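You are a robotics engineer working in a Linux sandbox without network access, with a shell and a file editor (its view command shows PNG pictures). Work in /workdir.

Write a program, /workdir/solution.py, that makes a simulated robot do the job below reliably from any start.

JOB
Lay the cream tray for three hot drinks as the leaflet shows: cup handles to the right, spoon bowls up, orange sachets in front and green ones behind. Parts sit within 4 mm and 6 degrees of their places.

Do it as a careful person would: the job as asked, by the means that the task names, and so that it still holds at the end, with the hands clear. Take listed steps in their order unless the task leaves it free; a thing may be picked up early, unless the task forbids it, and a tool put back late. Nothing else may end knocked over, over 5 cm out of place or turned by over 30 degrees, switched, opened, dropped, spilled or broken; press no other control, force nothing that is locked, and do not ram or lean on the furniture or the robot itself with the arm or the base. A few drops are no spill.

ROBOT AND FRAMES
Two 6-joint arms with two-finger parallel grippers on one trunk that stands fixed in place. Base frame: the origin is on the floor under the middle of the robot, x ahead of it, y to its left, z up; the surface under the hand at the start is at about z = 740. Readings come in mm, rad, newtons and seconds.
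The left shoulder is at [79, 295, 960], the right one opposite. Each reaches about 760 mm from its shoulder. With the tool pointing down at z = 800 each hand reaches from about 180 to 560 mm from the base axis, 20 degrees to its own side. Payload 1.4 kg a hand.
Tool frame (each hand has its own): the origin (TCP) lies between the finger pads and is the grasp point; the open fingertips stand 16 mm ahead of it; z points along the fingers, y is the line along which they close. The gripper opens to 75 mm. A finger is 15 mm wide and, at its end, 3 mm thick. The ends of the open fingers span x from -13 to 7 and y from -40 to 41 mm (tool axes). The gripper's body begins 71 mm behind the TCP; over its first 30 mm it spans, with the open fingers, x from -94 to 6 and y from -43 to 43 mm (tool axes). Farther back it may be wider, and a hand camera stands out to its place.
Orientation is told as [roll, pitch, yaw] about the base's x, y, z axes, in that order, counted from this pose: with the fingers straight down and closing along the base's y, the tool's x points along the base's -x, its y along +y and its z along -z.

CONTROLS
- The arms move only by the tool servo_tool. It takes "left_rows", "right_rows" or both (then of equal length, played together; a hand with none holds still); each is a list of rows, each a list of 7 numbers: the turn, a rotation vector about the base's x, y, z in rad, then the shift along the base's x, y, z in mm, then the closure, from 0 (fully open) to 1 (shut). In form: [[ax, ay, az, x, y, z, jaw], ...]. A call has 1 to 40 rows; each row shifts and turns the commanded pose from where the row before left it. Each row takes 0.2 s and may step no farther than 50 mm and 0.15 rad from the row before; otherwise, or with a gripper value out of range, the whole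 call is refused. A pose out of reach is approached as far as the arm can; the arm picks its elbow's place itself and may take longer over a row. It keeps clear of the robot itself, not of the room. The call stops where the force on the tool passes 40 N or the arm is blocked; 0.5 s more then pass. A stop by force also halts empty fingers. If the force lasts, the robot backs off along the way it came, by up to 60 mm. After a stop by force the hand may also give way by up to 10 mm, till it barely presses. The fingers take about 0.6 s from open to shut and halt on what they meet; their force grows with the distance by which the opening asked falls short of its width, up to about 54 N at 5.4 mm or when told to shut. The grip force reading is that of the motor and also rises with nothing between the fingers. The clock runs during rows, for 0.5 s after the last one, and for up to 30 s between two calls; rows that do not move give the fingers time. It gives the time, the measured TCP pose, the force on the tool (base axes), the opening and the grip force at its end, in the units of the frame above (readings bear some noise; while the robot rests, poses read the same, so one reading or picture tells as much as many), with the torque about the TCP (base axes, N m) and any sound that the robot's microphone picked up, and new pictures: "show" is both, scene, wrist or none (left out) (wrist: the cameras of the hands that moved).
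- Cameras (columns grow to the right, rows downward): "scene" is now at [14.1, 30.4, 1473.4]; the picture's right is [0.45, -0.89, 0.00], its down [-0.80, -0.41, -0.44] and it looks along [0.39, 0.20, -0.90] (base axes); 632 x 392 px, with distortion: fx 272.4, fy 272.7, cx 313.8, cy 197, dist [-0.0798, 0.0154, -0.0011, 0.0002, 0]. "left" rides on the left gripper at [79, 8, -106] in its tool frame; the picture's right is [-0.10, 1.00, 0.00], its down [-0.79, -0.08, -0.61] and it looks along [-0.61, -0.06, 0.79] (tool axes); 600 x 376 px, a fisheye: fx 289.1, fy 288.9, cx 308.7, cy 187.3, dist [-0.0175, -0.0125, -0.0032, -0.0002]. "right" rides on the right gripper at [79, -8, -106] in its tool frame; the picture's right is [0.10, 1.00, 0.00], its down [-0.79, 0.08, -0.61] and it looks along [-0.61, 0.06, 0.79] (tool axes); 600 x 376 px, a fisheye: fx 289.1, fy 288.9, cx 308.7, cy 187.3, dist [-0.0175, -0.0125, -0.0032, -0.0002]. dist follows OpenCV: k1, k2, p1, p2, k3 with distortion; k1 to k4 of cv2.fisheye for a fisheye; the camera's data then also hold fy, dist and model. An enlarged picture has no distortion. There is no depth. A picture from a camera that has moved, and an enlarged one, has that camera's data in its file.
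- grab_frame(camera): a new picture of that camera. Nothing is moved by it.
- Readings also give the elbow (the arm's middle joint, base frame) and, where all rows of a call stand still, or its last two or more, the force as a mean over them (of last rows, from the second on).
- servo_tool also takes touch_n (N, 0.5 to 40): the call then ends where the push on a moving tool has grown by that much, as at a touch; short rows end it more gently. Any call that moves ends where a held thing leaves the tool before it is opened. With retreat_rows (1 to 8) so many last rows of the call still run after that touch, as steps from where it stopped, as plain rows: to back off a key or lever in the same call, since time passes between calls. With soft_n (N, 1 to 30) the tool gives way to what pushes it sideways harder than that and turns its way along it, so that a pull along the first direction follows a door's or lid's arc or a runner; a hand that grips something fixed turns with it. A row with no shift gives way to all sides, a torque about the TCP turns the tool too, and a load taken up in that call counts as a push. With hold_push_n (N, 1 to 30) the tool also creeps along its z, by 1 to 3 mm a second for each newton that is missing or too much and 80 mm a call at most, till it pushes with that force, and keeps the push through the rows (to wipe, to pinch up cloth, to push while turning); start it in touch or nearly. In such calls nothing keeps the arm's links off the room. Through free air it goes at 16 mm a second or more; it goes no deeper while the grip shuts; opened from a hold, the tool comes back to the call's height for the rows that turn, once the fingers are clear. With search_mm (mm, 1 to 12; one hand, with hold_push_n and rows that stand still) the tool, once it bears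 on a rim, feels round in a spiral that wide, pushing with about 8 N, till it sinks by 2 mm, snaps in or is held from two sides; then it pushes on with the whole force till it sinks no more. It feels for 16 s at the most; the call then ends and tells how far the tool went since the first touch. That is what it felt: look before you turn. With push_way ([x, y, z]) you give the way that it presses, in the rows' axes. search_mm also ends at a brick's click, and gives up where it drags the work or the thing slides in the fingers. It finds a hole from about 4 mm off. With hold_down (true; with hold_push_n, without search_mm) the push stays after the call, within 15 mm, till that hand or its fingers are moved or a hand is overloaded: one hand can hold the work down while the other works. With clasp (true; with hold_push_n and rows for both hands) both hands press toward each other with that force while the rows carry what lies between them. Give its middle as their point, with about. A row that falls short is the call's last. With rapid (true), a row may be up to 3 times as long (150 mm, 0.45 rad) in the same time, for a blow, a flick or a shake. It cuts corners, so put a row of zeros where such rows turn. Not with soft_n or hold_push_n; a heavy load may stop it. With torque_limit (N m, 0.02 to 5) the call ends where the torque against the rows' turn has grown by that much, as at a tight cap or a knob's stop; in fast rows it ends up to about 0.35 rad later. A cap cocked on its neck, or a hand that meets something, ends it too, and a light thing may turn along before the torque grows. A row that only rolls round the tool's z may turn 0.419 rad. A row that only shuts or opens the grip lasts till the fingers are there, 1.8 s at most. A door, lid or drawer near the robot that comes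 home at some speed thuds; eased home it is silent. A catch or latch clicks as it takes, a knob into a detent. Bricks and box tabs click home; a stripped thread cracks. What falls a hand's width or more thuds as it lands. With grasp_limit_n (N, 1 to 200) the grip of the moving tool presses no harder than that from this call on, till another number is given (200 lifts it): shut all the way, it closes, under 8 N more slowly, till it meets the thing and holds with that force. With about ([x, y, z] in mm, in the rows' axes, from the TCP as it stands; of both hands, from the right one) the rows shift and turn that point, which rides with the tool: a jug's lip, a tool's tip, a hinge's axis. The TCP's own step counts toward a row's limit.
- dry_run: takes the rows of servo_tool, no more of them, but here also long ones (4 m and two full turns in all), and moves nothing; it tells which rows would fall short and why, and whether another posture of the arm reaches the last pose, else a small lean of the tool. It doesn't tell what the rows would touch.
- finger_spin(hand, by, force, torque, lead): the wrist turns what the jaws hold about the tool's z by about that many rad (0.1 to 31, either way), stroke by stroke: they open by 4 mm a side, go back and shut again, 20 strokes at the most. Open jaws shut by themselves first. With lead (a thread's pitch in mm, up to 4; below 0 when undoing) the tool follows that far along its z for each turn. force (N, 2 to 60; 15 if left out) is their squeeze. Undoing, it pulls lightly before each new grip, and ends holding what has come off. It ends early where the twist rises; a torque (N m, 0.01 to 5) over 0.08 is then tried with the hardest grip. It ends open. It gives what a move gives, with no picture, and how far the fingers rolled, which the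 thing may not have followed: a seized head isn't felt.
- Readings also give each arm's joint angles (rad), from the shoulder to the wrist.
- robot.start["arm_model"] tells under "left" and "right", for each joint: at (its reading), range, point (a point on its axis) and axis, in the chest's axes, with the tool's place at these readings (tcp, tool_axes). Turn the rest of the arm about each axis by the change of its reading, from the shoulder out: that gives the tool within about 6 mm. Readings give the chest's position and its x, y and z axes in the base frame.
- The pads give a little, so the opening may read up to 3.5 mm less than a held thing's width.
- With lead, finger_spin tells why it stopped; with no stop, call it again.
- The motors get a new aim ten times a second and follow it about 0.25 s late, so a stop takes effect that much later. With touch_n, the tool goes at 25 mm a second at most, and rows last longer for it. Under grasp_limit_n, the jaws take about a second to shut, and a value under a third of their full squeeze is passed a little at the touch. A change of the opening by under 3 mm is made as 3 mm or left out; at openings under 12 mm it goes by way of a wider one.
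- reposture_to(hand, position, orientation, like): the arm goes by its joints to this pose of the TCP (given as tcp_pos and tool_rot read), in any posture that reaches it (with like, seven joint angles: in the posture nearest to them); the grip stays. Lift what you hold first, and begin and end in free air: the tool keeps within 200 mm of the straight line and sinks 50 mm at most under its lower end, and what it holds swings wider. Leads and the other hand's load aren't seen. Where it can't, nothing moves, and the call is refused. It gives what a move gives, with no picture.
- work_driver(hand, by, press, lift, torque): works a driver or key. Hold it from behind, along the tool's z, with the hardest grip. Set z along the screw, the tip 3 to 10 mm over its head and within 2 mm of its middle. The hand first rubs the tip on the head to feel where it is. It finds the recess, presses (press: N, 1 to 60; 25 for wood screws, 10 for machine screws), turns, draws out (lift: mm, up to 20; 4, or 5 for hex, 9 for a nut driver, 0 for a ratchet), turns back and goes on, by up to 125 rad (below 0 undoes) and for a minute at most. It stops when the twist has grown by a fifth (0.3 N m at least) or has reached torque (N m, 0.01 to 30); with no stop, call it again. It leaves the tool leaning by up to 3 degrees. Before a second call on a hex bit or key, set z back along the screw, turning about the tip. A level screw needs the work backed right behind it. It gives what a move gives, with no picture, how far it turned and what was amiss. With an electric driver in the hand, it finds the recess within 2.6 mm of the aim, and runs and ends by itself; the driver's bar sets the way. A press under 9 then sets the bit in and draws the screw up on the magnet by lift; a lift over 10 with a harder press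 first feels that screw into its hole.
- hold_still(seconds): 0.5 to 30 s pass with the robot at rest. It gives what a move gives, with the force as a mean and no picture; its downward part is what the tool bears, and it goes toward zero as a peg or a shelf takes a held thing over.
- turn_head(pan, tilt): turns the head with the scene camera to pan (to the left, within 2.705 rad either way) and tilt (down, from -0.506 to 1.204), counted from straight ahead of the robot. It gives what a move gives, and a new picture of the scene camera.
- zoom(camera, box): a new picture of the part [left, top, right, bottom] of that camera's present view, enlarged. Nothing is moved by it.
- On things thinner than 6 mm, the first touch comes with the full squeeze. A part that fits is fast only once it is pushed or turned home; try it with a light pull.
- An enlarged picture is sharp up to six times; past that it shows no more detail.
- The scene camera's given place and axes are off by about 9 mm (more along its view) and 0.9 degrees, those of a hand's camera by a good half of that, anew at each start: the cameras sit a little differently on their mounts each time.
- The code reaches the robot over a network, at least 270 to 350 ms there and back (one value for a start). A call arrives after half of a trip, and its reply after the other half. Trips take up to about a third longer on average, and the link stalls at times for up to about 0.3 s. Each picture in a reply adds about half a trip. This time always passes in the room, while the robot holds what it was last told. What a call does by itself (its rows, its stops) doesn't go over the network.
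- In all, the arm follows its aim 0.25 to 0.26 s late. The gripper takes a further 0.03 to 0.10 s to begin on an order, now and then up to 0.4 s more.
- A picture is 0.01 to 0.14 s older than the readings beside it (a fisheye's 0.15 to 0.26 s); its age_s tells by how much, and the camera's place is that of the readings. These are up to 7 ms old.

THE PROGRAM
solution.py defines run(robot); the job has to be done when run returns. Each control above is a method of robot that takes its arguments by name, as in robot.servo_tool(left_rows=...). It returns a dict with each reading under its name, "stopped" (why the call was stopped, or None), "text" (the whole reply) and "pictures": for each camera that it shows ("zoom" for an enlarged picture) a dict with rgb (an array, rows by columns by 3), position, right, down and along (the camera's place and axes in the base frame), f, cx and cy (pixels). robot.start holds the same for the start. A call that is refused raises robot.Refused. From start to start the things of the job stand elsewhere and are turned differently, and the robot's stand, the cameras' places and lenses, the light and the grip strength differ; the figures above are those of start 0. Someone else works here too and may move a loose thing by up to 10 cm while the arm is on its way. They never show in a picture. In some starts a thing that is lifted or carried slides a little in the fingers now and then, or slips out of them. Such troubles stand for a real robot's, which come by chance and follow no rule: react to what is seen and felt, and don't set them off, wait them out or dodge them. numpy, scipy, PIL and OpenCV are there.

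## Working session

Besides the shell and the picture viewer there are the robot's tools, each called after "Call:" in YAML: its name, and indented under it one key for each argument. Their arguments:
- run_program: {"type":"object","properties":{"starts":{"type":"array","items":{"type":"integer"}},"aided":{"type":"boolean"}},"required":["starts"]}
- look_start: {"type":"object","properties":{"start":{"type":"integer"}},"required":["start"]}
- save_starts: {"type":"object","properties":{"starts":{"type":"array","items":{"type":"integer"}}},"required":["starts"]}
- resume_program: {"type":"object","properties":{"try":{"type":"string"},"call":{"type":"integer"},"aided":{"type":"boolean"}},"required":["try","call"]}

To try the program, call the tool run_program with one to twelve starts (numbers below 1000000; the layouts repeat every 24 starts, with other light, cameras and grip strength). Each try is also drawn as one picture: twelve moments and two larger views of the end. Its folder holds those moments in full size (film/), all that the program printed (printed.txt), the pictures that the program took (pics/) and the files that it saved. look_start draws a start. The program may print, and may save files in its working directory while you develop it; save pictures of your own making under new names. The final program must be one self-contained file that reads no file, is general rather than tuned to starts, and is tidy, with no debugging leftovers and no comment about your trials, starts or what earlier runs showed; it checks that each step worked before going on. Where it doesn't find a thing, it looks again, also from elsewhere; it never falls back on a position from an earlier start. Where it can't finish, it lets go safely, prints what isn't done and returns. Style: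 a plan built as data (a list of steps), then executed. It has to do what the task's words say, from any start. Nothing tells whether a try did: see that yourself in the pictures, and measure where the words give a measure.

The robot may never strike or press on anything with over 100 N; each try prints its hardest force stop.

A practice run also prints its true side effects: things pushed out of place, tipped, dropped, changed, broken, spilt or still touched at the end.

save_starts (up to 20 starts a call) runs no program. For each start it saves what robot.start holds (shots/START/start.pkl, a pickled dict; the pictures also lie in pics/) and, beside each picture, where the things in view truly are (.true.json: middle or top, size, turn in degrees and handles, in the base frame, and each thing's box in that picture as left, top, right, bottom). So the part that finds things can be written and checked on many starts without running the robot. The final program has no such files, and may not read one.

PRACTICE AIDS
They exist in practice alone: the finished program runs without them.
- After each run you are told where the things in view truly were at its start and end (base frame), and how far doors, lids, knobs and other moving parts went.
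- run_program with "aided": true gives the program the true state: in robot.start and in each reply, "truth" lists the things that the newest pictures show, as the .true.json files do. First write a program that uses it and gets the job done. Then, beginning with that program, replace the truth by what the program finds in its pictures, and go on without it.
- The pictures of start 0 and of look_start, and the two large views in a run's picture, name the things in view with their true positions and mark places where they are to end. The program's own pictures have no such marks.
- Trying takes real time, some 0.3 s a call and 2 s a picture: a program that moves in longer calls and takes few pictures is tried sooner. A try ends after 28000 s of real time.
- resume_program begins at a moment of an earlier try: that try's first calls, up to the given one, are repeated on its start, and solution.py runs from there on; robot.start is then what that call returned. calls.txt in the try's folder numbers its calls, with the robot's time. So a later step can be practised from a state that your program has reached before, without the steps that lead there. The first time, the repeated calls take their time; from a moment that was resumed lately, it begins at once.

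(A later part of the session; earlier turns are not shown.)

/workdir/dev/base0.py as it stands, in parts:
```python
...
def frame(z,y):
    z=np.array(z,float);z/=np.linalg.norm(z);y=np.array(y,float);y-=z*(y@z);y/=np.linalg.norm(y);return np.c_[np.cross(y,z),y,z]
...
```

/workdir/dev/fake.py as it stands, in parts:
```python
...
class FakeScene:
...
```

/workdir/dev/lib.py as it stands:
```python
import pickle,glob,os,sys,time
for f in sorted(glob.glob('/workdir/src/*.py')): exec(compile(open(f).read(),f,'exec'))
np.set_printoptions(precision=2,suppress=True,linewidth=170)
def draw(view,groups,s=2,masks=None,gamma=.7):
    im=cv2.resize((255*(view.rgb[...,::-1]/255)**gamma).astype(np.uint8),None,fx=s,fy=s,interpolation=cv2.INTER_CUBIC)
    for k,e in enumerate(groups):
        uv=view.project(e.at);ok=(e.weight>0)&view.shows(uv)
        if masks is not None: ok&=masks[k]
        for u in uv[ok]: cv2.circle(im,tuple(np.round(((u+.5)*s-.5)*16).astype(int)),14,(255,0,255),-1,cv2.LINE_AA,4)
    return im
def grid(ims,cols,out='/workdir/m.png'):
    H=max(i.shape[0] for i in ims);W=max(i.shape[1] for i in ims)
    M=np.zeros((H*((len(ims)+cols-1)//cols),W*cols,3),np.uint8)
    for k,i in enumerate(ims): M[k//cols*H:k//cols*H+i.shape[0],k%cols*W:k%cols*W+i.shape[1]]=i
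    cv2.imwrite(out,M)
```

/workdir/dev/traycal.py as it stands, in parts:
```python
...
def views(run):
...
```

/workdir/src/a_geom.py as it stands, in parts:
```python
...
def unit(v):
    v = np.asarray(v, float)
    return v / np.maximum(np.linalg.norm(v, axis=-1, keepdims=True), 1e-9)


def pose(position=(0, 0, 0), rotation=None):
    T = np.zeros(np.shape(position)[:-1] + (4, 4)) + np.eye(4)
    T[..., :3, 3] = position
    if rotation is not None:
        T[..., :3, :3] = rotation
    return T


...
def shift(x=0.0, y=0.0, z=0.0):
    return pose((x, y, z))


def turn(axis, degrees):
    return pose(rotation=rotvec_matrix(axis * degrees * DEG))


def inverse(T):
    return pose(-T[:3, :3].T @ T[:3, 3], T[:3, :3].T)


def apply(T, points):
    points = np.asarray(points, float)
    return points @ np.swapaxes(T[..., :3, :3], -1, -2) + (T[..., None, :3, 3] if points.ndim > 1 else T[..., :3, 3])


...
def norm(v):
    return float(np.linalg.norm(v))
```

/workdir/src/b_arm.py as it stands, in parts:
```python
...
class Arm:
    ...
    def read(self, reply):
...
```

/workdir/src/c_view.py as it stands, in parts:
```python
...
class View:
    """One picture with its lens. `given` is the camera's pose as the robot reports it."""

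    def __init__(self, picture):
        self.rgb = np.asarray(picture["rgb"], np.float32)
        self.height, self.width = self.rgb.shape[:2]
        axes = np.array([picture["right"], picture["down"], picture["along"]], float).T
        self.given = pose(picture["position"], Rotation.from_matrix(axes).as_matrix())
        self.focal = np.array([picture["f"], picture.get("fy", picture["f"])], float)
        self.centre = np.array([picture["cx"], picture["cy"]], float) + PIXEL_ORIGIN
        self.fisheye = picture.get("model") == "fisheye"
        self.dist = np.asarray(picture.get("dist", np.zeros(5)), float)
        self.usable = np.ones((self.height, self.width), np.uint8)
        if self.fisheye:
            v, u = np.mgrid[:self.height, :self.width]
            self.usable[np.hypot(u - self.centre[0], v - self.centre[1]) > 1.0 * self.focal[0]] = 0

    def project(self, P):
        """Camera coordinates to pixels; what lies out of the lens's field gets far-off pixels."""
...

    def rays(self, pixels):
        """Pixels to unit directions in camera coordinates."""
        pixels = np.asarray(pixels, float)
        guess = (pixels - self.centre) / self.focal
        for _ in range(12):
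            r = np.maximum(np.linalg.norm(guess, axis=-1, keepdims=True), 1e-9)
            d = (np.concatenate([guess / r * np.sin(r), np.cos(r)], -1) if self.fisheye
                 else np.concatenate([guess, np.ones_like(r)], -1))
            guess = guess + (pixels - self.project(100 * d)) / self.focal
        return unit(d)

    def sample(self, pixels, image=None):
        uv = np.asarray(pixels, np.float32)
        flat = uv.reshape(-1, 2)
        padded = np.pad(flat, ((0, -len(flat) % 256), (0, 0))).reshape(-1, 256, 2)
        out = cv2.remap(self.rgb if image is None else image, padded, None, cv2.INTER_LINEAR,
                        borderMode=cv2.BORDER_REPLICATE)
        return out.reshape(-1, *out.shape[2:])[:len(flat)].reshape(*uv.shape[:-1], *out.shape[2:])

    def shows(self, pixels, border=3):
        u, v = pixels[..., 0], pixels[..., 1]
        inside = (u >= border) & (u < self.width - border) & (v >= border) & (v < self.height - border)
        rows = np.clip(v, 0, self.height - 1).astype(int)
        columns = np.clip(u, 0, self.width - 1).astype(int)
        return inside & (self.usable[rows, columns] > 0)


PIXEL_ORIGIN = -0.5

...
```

```bash
cd /workdir && mkdir -p old && cp src/*.py old/ && python3 - <<'EOF'
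s=open('src/c_view.py').read()
head=s[:s.index('PIXEL_ORIGIN = -0.5')]
head=head.replace('''    """One picture with its lens. `given` is the camera's pose as the robot reports it."""

    def __init__(self, picture):
''','''    """One picture with its lens, the pose of its camera, and the arm that carries the camera, if one does."""

    def __init__(self, picture, camera=None, arm=None):
''').replace('''        self.given = pose(picture["position"], Rotation.from_matrix(axes).as_matrix())
''','''        self.pose = pose(picture["position"], Rotation.from_matrix(axes).as_matrix()) if camera is None else camera
        self.arm = arm
''').replace('float) + PIXEL_ORIGIN','float) - 0.5').replace('''    def rays(self, pixels):''','''    def pixels(self, points):
        return self.project(apply(inverse(self.pose), points))

    def rays(self, pixels):''')
rest='''# What changes across an edge, from its inner to its outer side: anything, the brightness, or the thing's colour.
ANY, DARK, BRIGHT, WHITE, BLACK, RED, GREEN, BLUE, YELLOW, ORANGE, PURPLE = range(11)
COLOURS = {"white": WHITE, "black": BLACK, "red": RED, "green": GREEN, "blue": BLUE, "yellow": YELLOW,
           "orange": ORANGE, "purple": PURPLE}
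HUES = np.array([[0, 0, 0]] * 5 + [[1, -.6, -.4], [-.8, 1, -.2], [-.8, -.2, 1], [.6, .4, -1], [1, -.1, -.9],
                                   [.1, -1, .9]], np.float32)


def colour_kind(rgb):
    """The kind of colour that these samples mostly show."""
    rgb = np.median(rgb, axis=0)
    chroma = (rgb - rgb.mean()) / (rgb.sum() + 30)
    if norm(chroma) < 0.075:
        return WHITE if rgb.mean() > 60 else BLACK
    return int((unit(HUES) @ chroma).argmax())


@dataclass
class Edges:
    """Points on a model's edges, with their tangents, outward directions, kinds and weights."""
    at: np.ndarray
    along: np.ndarray
    out: np.ndarray
    kind: np.ndarray
    weight: np.ndarray

    @staticmethod
    def of(at, along, out, kind, weight=1.0):
        n = len(at)
        return Edges(at, np.broadcast_to(along, (n, 3)), np.broadcast_to(out, (n, 3)),
                     np.broadcast_to(kind, n), np.broadcast_to(weight, n).astype(float))

    @staticmethod
    def join(parts):
        return Edges(*(np.concatenate([getattr(p, name) for p in parts]) for name in Edges.__annotations__))

    def __len__(self):
        return len(self.at)

    def __getitem__(self, chosen):
        return Edges(*(getattr(self, name)[chosen] for name in Edges.__annotations__))

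    def moved(self, T):
        R = T[:3, :3].T
        return Edges(apply(T, self.at), self.along @ R, self.out @ R, self.kind, self.weight)


def edge_pixels(view, edges):
    """Pixels and outward unit normals of edges given in the base frame."""
    uv = view.pixels(edges.at)
    tangent = unit(view.pixels(edges.at + 0.3 * edges.along) - uv)
    normal = tangent[:, ::-1] * [1, -1]
    side = ((view.pixels(edges.at + 0.3 * edges.out) - uv) * normal).sum(1)
    return uv, normal * np.where(side < 0, -1, 1)[:, None]


def edge_strength(inner, outer, kind):
    """How well the colours (edges, samples, 3) on the two sides suit each kind of edge; 0.1 is a plain one."""
    light_in, light_out = inner.sum(-1) + 30, outer.sum(-1) + 30
    hue, kind = HUES[kind][:, None], kind[:, None]
    tint = (inner * hue).sum(-1) / light_in - (outer * hue).sum(-1) / light_out
    rise = (light_out - light_in) / (light_in + light_out)
    change = np.abs(outer - inner).sum(-1) / (light_in + light_out)
    return np.select([(kind == ANY) | (kind == WHITE), (kind == DARK) | (kind == BLACK), kind == BRIGHT],
                     [change, rise, -rise], tint + 0.2 * change)


def find_edges(view, uv, normal, kind, reach):
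    """Offset along each normal of the likeliest edge within reach (pixels), and its strength."""
    step = 0.5
    count = int(np.ceil(reach / step)) + 3
    offsets = np.arange(-count, count + 1) * step
    line = uv[:, None] + offsets[:, None] * normal[:, None]
    across = normal[:, None, ::-1] * [1, -1]
    profile = sum(view.sample(line + s * across) for s in (-1.5, -.5, .5, 1.5)) / 4
    strength = edge_strength(profile[:, :-4], profile[:, 4:], kind)
    slope = np.linalg.norm(profile[:, 4:] - profile[:, :-4], axis=-1)
    offsets = offsets[2:-2]
    peak = (slope[:, 1:-1] >= slope[:, :-2]) & (slope[:, 1:-1] > slope[:, 2:])
    merit = np.sqrt(np.maximum(strength[:, 1:-1], 0)) * peak * np.exp(-0.5 * (offsets[1:-1] / reach) ** 2)
    best = merit.argmax(1) + 1
    rows = np.arange(len(uv))
    a, b, c = slope[rows, best - 1], slope[rows, best], slope[rows, best + 1]
    fine = np.clip(0.5 * (a - c) / np.minimum(a - 2 * b + c, -1e-6), -.5, .5)
    return offsets[best] + fine * step, np.where(merit.max(1) > 0, strength[rows, best], 0)


def edge_merit(view, image, uv, normal, kind, gap):
    """How well edges would suit the picture at the pixels (edges, trials, 2): a change across and none along."""
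    across = normal * gap
    along = across[..., ::-1] * [1, -1]
    merit = np.clip(edge_strength(view.sample(uv - across, image), view.sample(uv + across, image), kind), -.1, .2)
    clutter = edge_strength(view.sample(uv - along, image), view.sample(uv + along, image), 0 * kind)
    merit = merit - 0.6 * np.minimum(clutter, 0.2)
    return merit / (0.06 + np.abs(merit))


def best_shift(view, edges, reach):
    """The shift in the picture, within reach (pixels), that brings the edges best onto the picture's."""
    if len(edges) < 8:
        return np.zeros(2)
    edges = edges[::int(np.ceil(len(edges) / 200))]
    uv, normal = edge_pixels(view, edges)
    step = max(1.0, reach / 16)
    axis = np.arange(-reach, reach + 1e-6, step)
    shifts = np.stack(np.meshgrid(axis, axis), -1).reshape(-1, 2)
    at = uv[:, None] + shifts
    merit = edge_merit(view, cv2.GaussianBlur(view.rgb, (0, 0), 0.5 * step), at, normal[:, None], edges.kind,
                       0.5 + 0.5 * step)
    merit = edges.weight @ (merit * view.shows(at, 0))
    return shifts[(merit * (1 - 0.15 * (shifts ** 2).sum(1) / reach ** 2)).argmax()]


@dataclass
class Fit:
    x: np.ndarray
    covariance: np.ndarray
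    tally: dict

    def seen(self, thing):
        """How many edge points of the thing should be in view."""
        return self.tally[thing][1]

    def support(self, thing):
        """The share of them that the pictures bear out."""
        return self.tally[thing][0] / max(self.seen(thing), 10)


NEAR, WIDE, VERY_WIDE = (4, 2.5, 1.5), (9, 6, 4, 2.5, 1.5), (14, 12, 9, 6, 4, 2.5, 1.5)


def fit_edges(pairs, outline, assume, prior, reaches, start=None):
    """Find the parameters for which the things' outlines lie on the edges in the views.

    `pairs` are (view, thing); `outline(view, thing)` gives the visible edges in the thing's frame; `assume(x)` sets
    the poses of views and things for parameters x, whose prior has zero mean and this covariance.
    """
    stiffness = np.linalg.inv(prior)
    x = np.zeros(len(prior)) if start is None else np.array(start, float)
    for reach in reaches:
        probes = []
        for step in 0.01 * np.eye(len(x)):
            assume(x + step)
            probes.append([inverse(view.pose) @ thing.pose for view, thing in pairs])
        assume(x)
        rows, gaps, weights, owners = [np.zeros((0, len(x)))], [[]], [[]], [[]]
        for i, (view, thing) in enumerate(pairs):
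            edges = outline(view, thing)
            if len(edges):
                uv, normal = edge_pixels(view, edges.moved(thing.pose))
                gap, strength = find_edges(view, uv, normal, edges.kind, reach)
                moved = view.project(apply(np.array([probe[i] for probe in probes]), edges.at))
                rows.append(((moved - uv) * normal).sum(-1).T / 0.01)
                gaps.append(gap)
                weights.append(edges.weight * np.clip((strength - 0.012) / 0.05, 0, 1))
                owners.append(np.full(len(edges), i))
        J, gap, weight, owner = np.vstack(rows), *map(np.concatenate, (gaps, weights, owners))
        dx = np.zeros(len(x))
        for scale in reach * np.array([1, .7, .5, .35, .35]):
            w = weight / (1 + ((gap - J @ dx) / scale) ** 2) ** 2 / (1.0 + 0.25 * reach) ** 2
            information = J.T @ (J * w[:, None]) + stiffness
            dx = np.linalg.solve(information, J.T @ (w * gap) - stiffness @ x)
        x = x + dx
    assume(x)
    good = (np.abs(gap - J @ dx) < 1.0) & (weight > 0.12)
    tally = {thing: np.zeros(2) for _, thing in pairs}
    for i, (_, thing) in enumerate(pairs):
        tally[thing] += good[owner == i].sum(), (owner == i).sum()
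    return Fit(x, np.linalg.inv(information), tally)

'''
open('src/c_view.py','w').write(head+rest)
EOF
rm src/d_models.py
cat > src/d_shapes.py <<'EOF'

# ------------------------------------------------------------------ shapes
# Each shape has its origin under the middle of its foot, with z up.

@dataclass
class Solid:
    """A box, or a cylinder about its z axis."""
    frame: np.ndarray
    half: np.ndarray
    round: bool = False

    def moved(self, T):
        return Solid(T @ self.frame, self.half, self.round)

    def distance(self, points):
        p = np.abs(apply(inverse(self.frame), points))
        d = p - self.half
        if self.round:
            d = np.stack([np.hypot(p[..., 0], p[..., 1]) - self.half[0], d[..., 2]], -1)
        return np.linalg.norm(np.maximum(d, 0), axis=-1) + np.minimum(d.max(-1), 0)

    def hides(self, points, eye, margin=0.0):
        local, half = inverse(self.frame), self.half + margin
        p = apply(local, points)
        d = apply(local, eye) - p + 1e-7
        near, far = np.sort([(-half - p) / d, (half - p) / d], axis=0)
        near, far = near.max(-1), far.min(-1)
        if self.round:
            length = (d[:, :2] ** 2).sum(1)
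            middle = -(p * d)[:, :2].sum(1) / length
            chord = np.sqrt(np.maximum(middle ** 2 - ((p[:, :2] ** 2).sum(1) - half[0] ** 2) / length, 0))
            near, far = np.maximum(near, middle - chord), np.minimum(far, middle + chord)
        return (far > near) & (far > 0) & (near < 1)

    def skin(self):
        """Points all over the surface."""
        axes = [np.linspace(-h, h, int(h / 7) + 2) for h in self.half]
        if self.round:
            points = np.vstack([circle(self.half[0], z, int(self.half[0] / 2) + 6)[0] for z in axes[2]])
        else:
            points = np.array(list(product(*axes)))
        return apply(self.frame, points)


def block(x, y, half_x, half_y, bottom, top):
    return Solid(shift(x, y, (bottom + top) / 2), np.array([half_x, half_y, (top - bottom) / 2]))


def drum(radius, bottom, top, x=0.0, y=0.0):
    return Solid(shift(x, y, (bottom + top) / 2), np.array([radius, radius, (top - bottom) / 2]), True)


def facing(eye, at, normal):
    """Cosine between a surface's normal and the way to the eye."""
    return (unit(eye - at) * normal).sum(-1)


def circle(radius, z, count):
    """Points, tangents and radial directions of a level circle."""
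    a = np.arange(count) * 2 * np.pi / count
    radial = np.c_[np.cos(a), np.sin(a), np.zeros(count)]
    return radius * radial + z * Z, radial[:, [1, 0, 2]] * [-1, 1, 0], radial


def ring(radius, z, way, kind, weight=1.0, count=40):
    at, along, radial = circle(radius, z, count)
    return Edges.of(at, along, way * radial, kind, weight)


def segment(a, b, out, kind, weight=1.0, count=8):
    a, b = np.asarray(a, float), np.asarray(b, float)
    return Edges.of(a + ((np.arange(count) + 0.5) / count)[:, None] * (b - a), unit(b - a), out, kind, weight)


def rectangle(centre, half, z):
    """The four sides of a level rectangle: both ends, the outward direction and the half length."""
    for out, along, a, b in ((X, Y, *half), (-X, Y, *half), (Y, X, *half[::-1]), (-Y, X, *half[::-1])):
        middle = np.array([*centre, z]) + out * a
        yield middle - along * b, middle + along * b, out, b


def turned_outline(profile, eye, kind, count=48):
    """The silhouette of a convex turned body, whose profile (radius, z) runs from bottom to top."""
    profile = np.array(profile, float)
    slopes = [(0, -1)] + [unit([dz, -dr]) for dr, dz in np.diff(profile, axis=0)] + [(0, 1)]
    parts = []
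    for (radius, z), below, above in zip(profile, slopes, slopes[1:]):
        at, along, radial = circle(radius, z, count)
        first, second = (n[0] * radial + n[1] * Z for n in (below, above))
        parts.append(Edges.of(at, along, unit(first + second), kind)[facing(eye, at, first) * facing(eye, at, second) < 0])
    for (r0, z0), (r1, z1) in zip(profile, profile[1:]):
        cosine = (r0 + (r1 - r0) / (z1 - z0) * (eye[2] - z0)) / max(norm(eye[:2]), 1e-6)
        for way in (1, -1) if abs(cosine) < 1 else ():
            angle = np.arctan2(eye[1], eye[0]) + way * np.arccos(cosine)
            out = np.array([np.cos(angle), np.sin(angle), 0])
            steps = int((z1 - z0) / 5 * np.sqrt(1 - unit(eye - z0 * Z)[2] ** 2)) + 1
            parts.append(segment(r0 * out + z0 * Z, r1 * out + z1 * Z, out, kind, 1, steps))
    return Edges.join(parts)


def near_side(edges, eye):
    return edges[facing(eye, edges.at, unit(edges.at * [1, 1, 0])) > 0.1]


def block_outline(half, top, eye, kind):
    """The top edges of a block, and the lower and upright ones of its silhouette."""
    parts = []
    for a, b, out, length in rectangle((0, 0), half, top):
        parts.append(segment(a, b, out, kind, 1, int(length / 5)))
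        if facing(eye, a, out) > 0.1:
            parts.append(segment(a - top * Z, b - top * Z, out, kind, 0.5, int(length / 5)))
    for sx, sy in product((1, -1), repeat=2):
        corner = np.array([sx * half[0], sy * half[1], 0])
        if facing(eye, corner, sx * X) * facing(eye, corner, sy * Y) < 0:
            parts.append(segment(corner, corner + top * Z, unit([sx, sy, 0]), kind, 1, 5))
    return Edges.join(parts)


def slot_places(x, y):
    """The six slots of a sachet rack, from the front to the back, left before right."""
    return [(x + 27.0 * row, y + 35.0 * column) for row in (-1, 0, 1) for column in (1, -1)]


def slot_edges(x, y, half, z, kind):
    return Edges.join([segment(a, b, -out, kind, 1, 7 if length > 20 else 2) for centre in slot_places(x, y)
                       for a, b, out, length in rectangle(centre, half, z)])


class Shape:
    solids = []
    period = 0.0            # the turn after which it looks the same again; 0 if it is round
    yaws = (0,)             # the turns at which it is looked for
    tips = True             # whether it is small enough to stand tilted on the mat's edge

    def body(self, eye, colour):
        raise NotImplementedError

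    def marks(self, eye, colour):
        """The edges that tell the turn of a round body."""
        return None

    def edges(self, eye, colour):
        return Edges.join([part for part in (self.body(eye, colour), self.marks(eye, colour)) if part is not None])


class Tray(Shape):
    FLOOR = 4.6
    SAUCER_RINGS = {"red": (-61.7, 128.0), "green": (-61.7, 0.0), "blue": (-61.7, -128.0)}
    HOLDER_RING = (72.3, 148.7)
    JAR_RINGS = {"white": (75.3, -92.15), "yellow": (75.3, -158.15)}
    RINGS = ([(*at, 32.5, 35.5, 2.1) for at in SAUCER_RINGS.values()] + [(*HOLDER_RING, 37.6, 40.2, 6.2)]
             + [(*at, 28.6, 31.4, 6.1) for at in JAR_RINGS.values()])
    RACK, RACK_HALF, RACK_TOP = (72.3, 21.0), (43.8, 71.9), 38.0
    period, yaws, tips = 360.0, (-12, -8, -4, 0, 4, 8, 12), False

    def __init__(self):
        self.rack = block(*self.RACK, *self.RACK_HALF, 0, self.RACK_TOP)
        self.solids = ([self.rack, block(0, 0, 129.6, 199.8, -5, self.FLOOR - 1)]
                       + [block(127.1 * s, 0, 2.5, 199.8, 0, 19.7) for s in (1, -1)]
                       + [block(0, 197.3 * s, 129.6, 2.5, 0, 19.7) for s in (1, -1)]
                       + [drum(outer, 0, self.FLOOR + height, x, y) for x, y, _, outer, height in self.RINGS])

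    def body(self, eye, colour):
        parts = [slot_edges(*self.RACK, (7.55, 32.5), self.RACK_TOP, BRIGHT)]
        for (x, y, inner, outer, height), way in product(self.RINGS, (1, -1)):
            at, along, radial = circle(outer if way > 0 else inner, self.FLOOR, 32)
            at = at + [x, y, 0]
            top = facing(eye, at, way * radial) < 0
            parts.append(Edges.of(at + np.outer(top, Z) * height, along, way * radial, DARK, np.where(top, 1, .5)))
        for a, b, out, _ in rectangle(self.RACK, self.RACK_HALF, self.RACK_TOP):
            front = facing(eye, a, out) > 0
            drop = (self.FLOOR - self.RACK_TOP) * Z * front
            parts.append(segment(a + drop, b + drop, out, DARK, .5 if front else 1, 16))
        for a, b, out, _ in rectangle((0, 0), (127.6, 197.8), 17.7):
            rim = segment(0.93 * a + 0.07 * b, 0.07 * a + 0.93 * b, out, BRIGHT, 0.7, 30)
            bulge = unit(np.cross(rim.along, eye - rim.at))
            rim.at = rim.at + 2.0 * bulge * np.sign(bulge @ out)[:, None]
            parts.append(rim[facing(eye, rim.at, out) < 0.05])
        edges = Edges.join(parts)
        return edges[~self.rack.hides(edges.at, eye, -0.5)]


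class SachetBox(Shape):
    FLOOR, TOP = 4.0, 37.8
    solids = [block(0, 0, 44.1, 71.8, 0, TOP)]
    period, yaws, tips = 180.0, (-16, -8, 0, 8, 16), False

    def body(self, eye, colour):
        return Edges.join([block_outline((44.1, 71.8), self.TOP, eye, colour),
                           slot_edges(0, 0, (7.94, 32.65), self.TOP, ANY)])


class SpoonStand(Shape):
    FLOOR, TOP, HOLES = 4.0, 45.5, (-42.0, 0.0, 42.0)
    solids = [block(0, 0, 60.2, 16.9, 0, TOP)]
    period, yaws, tips = 180.0, (-16, -8, 0, 8, 16), False

    def body(self, eye, colour):
        return Edges.join([block_outline((60.2, 16.9), self.TOP, eye, ANY)]
                          + [ring(5.55, self.TOP, 1, DARK, 1, 10).moved(shift(x)) for x in self.HOLES])


class Leaflet(Shape):
    SHEET = turn(Y, 28)
    solids = [block(12, 0, 16, 213, 0, 300).moved(SHEET), block(85, 0, 70, 213, 0, 100)]
    period, yaws, tips = 360.0, range(-21, 22, 3), False

    def body(self, eye, colour):
        sides = [segment(a, b, out, BRIGHT, 1, int(length / 8)) for a, b, out, length in rectangle((148.5, 0), (148.5, 210), 0)]
        return Edges.join(sides).moved(self.SHEET @ turn(Y, -90))


class Sachet(Shape):
    HEIGHT = 82.0
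    solids = [block(0, 0, 3.5, 30, 0, HEIGHT)]
    period = 180.0

    def body(self, eye, colour):
        face = np.sign(eye[0]) * 3.4
        parts = [segment((0, -28, 82), (0, 28, 82), Z, colour, 1, 14)]
        for s in (1, -1):
            parts += [segment((0, 30 * s, 49), (0, 30 * s, 81), s * Y, colour, 1, 8),
                      segment((0, 30 * s, 2), (0, 30 * s, 45), s * Y, ANY, 0.5, 8)]
        parts.append(segment((0, -28, 0), (0, 28, 0), -Z, ANY, 0.5, 10))
        if abs(unit(eye - 47 * Z)[0]) > 0.3:
            parts += [segment((face, -16, 47), (face, 16, 47), -Z, colour, 0.5, 8),
                      ring(9.5, 0, 1, colour, 0.5, 12).moved(shift(face, 0, 34) @ turn(Y, 90))]
        return Edges.join(parts)


class Spoon(Shape):
    HEIGHT = 122.0
    solids = [block(0, 0, 2, 5, 0, 88), block(0, 0, 3, 11.5, 88, HEIGHT)]
    period = 180.0

    def body(self, eye, colour):
        z = np.arange(3.0, 87.0, 4.0)
        parts = [ring(1.0, 0, 1, ANY, 1, 24)]
        bowl = parts[0]
        bowl.at, bowl.along, bowl.out = (v[:, [2, 0, 1]] * scale for v, scale in
                                         ((bowl.at, [0, 11.5, 17]), (bowl.along, [0, 11.5, 17]), (bowl.out, [0, 17, 11.5])))
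        bowl.at, bowl.along, bowl.out = bowl.at + 105 * Z, unit(bowl.along), unit(bowl.out)
        parts[0] = bowl[(bowl.at[:, 2] > 89) & (abs(unit(eye - 105 * Z)[0]) > 0.25)]
        halves = np.c_[np.full(len(z), 1.6), np.interp(z, (0, 8, 45, 80), (4.0, 4.8, 3.9, 2.8)), 0 * z]
        for way in (1, -1):
            out = way * unit(np.cross(Z, eye))
            parts.append(Edges.of(np.outer(z, Z) + halves * unit(halves * out), Z, out, ANY))
        return Edges.join(parts)


class Holder(Shape):
    FLOOR, HEIGHT, TUBE_TOP = 3.0, 72.0, 57.0
    TUBES = [turn(Z, azimuth) @ shift(18.0) for azimuth in (0, 120, -120)]
    solids = [drum(36, 0, HEIGHT)]
    period = 120.0

    def body(self, eye, colour):
        return Edges.join([turned_outline([(35.8, 0), (35.8, 10)], eye, colour)[:0],
                           near_side(ring(35.8, 0, 1, colour, 0.7), eye),
                           turned_outline([(35.2, 10), (35.2, 68)], eye, colour, 0),
                           ring(36, 72, 1, ANY, 1, 48), ring(32.8, 72, -1, ANY, 0.5)])

    def marks(self, eye, colour):
        return Edges.join([ring(9.3, self.TUBE_TOP, 1, ANY, 1, 20).moved(tube) for tube in self.TUBES])


class Jar(Shape):
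    HEIGHT = 50.5
    solids = [drum(27.15, 0, HEIGHT)]

    def body(self, eye, colour):
        return Edges.join([turned_outline([(27.15, 0), (27.15, self.HEIGHT)], eye, colour),
                           near_side(ring(27.15, self.HEIGHT, 1, ANY, 0.5), eye), ring(23.55, self.HEIGHT, -1, ANY, 0.7)])


class Lid(Shape):
    SEAT, HEIGHT = 6.7, 31.0
    solids = [drum(27.2, 0, 14), drum(8, 14, HEIGHT)]

    def body(self, eye, colour):
        disc = turned_outline([(27.2, self.SEAT), (27.2, 9.8)], eye, colour)
        return Edges.join([disc[~self.solids[1].hides(disc.at, eye, 1)], ring(6, 31, 1, ANY, 0.5, 14),
                           turned_outline([(8, 17), (8, 28)], eye, ANY, 0)])


class Saucer(Shape):
    WELL, HEIGHT = 4.7, 20.4
    solids = [drum(54.6, 12, HEIGHT), drum(45, 0, 12)]

    def body(self, eye, colour):
        return Edges.join([turned_outline([(30, 1), (54.6, 18.4), (54.6, self.HEIGHT)], eye, colour, 72),
                           ring(22, 7.4, 1, ANY, 0.25, 20)])


class Cup(Shape):
    HEIGHT = 52.7
    HANDLE = np.array([(36, 0, 44), (42, 0, 45.2), (48, 0, 45), (52.5, 0, 42.7), (55, 0, 39), (55.3, 0, 34.5), (54, 0, 30),
                       (47, 0, 25.5), (40, 0, 22.3), (34, 0, 19.8)], float)
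    solids = [drum(36.1, 20, HEIGHT), drum(32, 0, 20), block(46, 0, 13, 3.5, 18, 49)]
    period = 360.0

    def body(self, eye, colour):
        return Edges.join([turned_outline([(19.5, 0), (25, 8), (29.8, 15), (33.4, 25), (36.08, self.HEIGHT)], eye, colour),
                           ring(32.56, self.HEIGHT, -1, colour, 1, 48)])

    def marks(self, eye, colour):
        at = np.vstack([self.HANDLE[:-1] + share * np.diff(self.HANDLE, axis=0) for share in (0.25, 0.75)])
        along = unit(np.vstack([np.diff(self.HANDLE, axis=0)] * 2))
        out = unit(np.cross(along, eye - at))
        edges = Edges.join([Edges.of(at + 3.5 * way * out, along, way * out, colour) for way in (1, -1)])
        return edges[~drum(36.5, 15, self.HEIGHT).hides(edges.at, eye)]


class Fingers(Shape):
    """The outline of both fingers as the hand's camera sees it, in the tool frame."""

    def __init__(self, width):
        self.width = width

    def body(self, eye, colour):
        parts = []
        for s in (1, -1):
            def edge(a, b, out, count):
                return segment(*([x, s * (self.width / 2 + y), z] for x, y, z in (a, b)), out, DARK, 1, count)
            parts += [edge((6, 2.96, 13), (6, 7.5, -12.4), s * Y, 14), edge((6, 7.5, -12.4), (6, 23.4, -50.6), s * Y, 20),
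                      edge((6, 23.4, -53), (6, 23.4, -63), s * Y, 5), edge((6, .8, 14.3), (6, 2, 14.3), Z, 3)]
            if self.width > 35:
                parts += [edge((5, .23, 15), (-5, .23, 15), -s * Y, 5), edge((-6, .23, 14), (-15, -.1, 3), -s * Y, 6),
                          edge((-15, -.1, 3), (-46, 2, -31), -s * Y, 14)]
        return Edges.join(parts)


TRAY, BOX, STAND, LEAFLET = Tray(), SachetBox(), SpoonStand(), Leaflet()
SACHET, SPOON, HOLDER, JAR, LID, SAUCER, CUP = Sachet(), Spoon(), Holder(), Jar(), Lid(), Saucer(), Cup()

EOF
python3 - <<'EOF'
import pickle,cv2,numpy as np
LOG=pickle.load(open('/workdir/runs/008_start1/log.pkl','rb'))
ims=[]
for n,ks in (('holder',(0,1,3)),('spoon',(0,1,2)),('lid',(0,1)),('gsaucer',(1,)),('box',(1,2,3))):
    L=[l for l in LOG if l['name']==n]
    for k in ks:
        im=L[k]['zoom']['rgb'];im=cv2.resize(im,None,fx=400/max(im.shape),fy=400/max(im.shape),interpolation=cv2.INTER_AREA)
        M=np.zeros((400,400,3),np.uint8);M[:im.shape[0],:im.shape[1]]=(255*(im[...,::-1]/255)**.7);ims.append(M)
cv2.imwrite('/workdir/m.png',np.vstack([np.hstack(ims[i:i+4]) for i in (0,4,8)]))
EOF
```

```text
Traceback (most recent call last):
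  File "<stdin>", line 7, in <module>
IndexError: list index out of range
```

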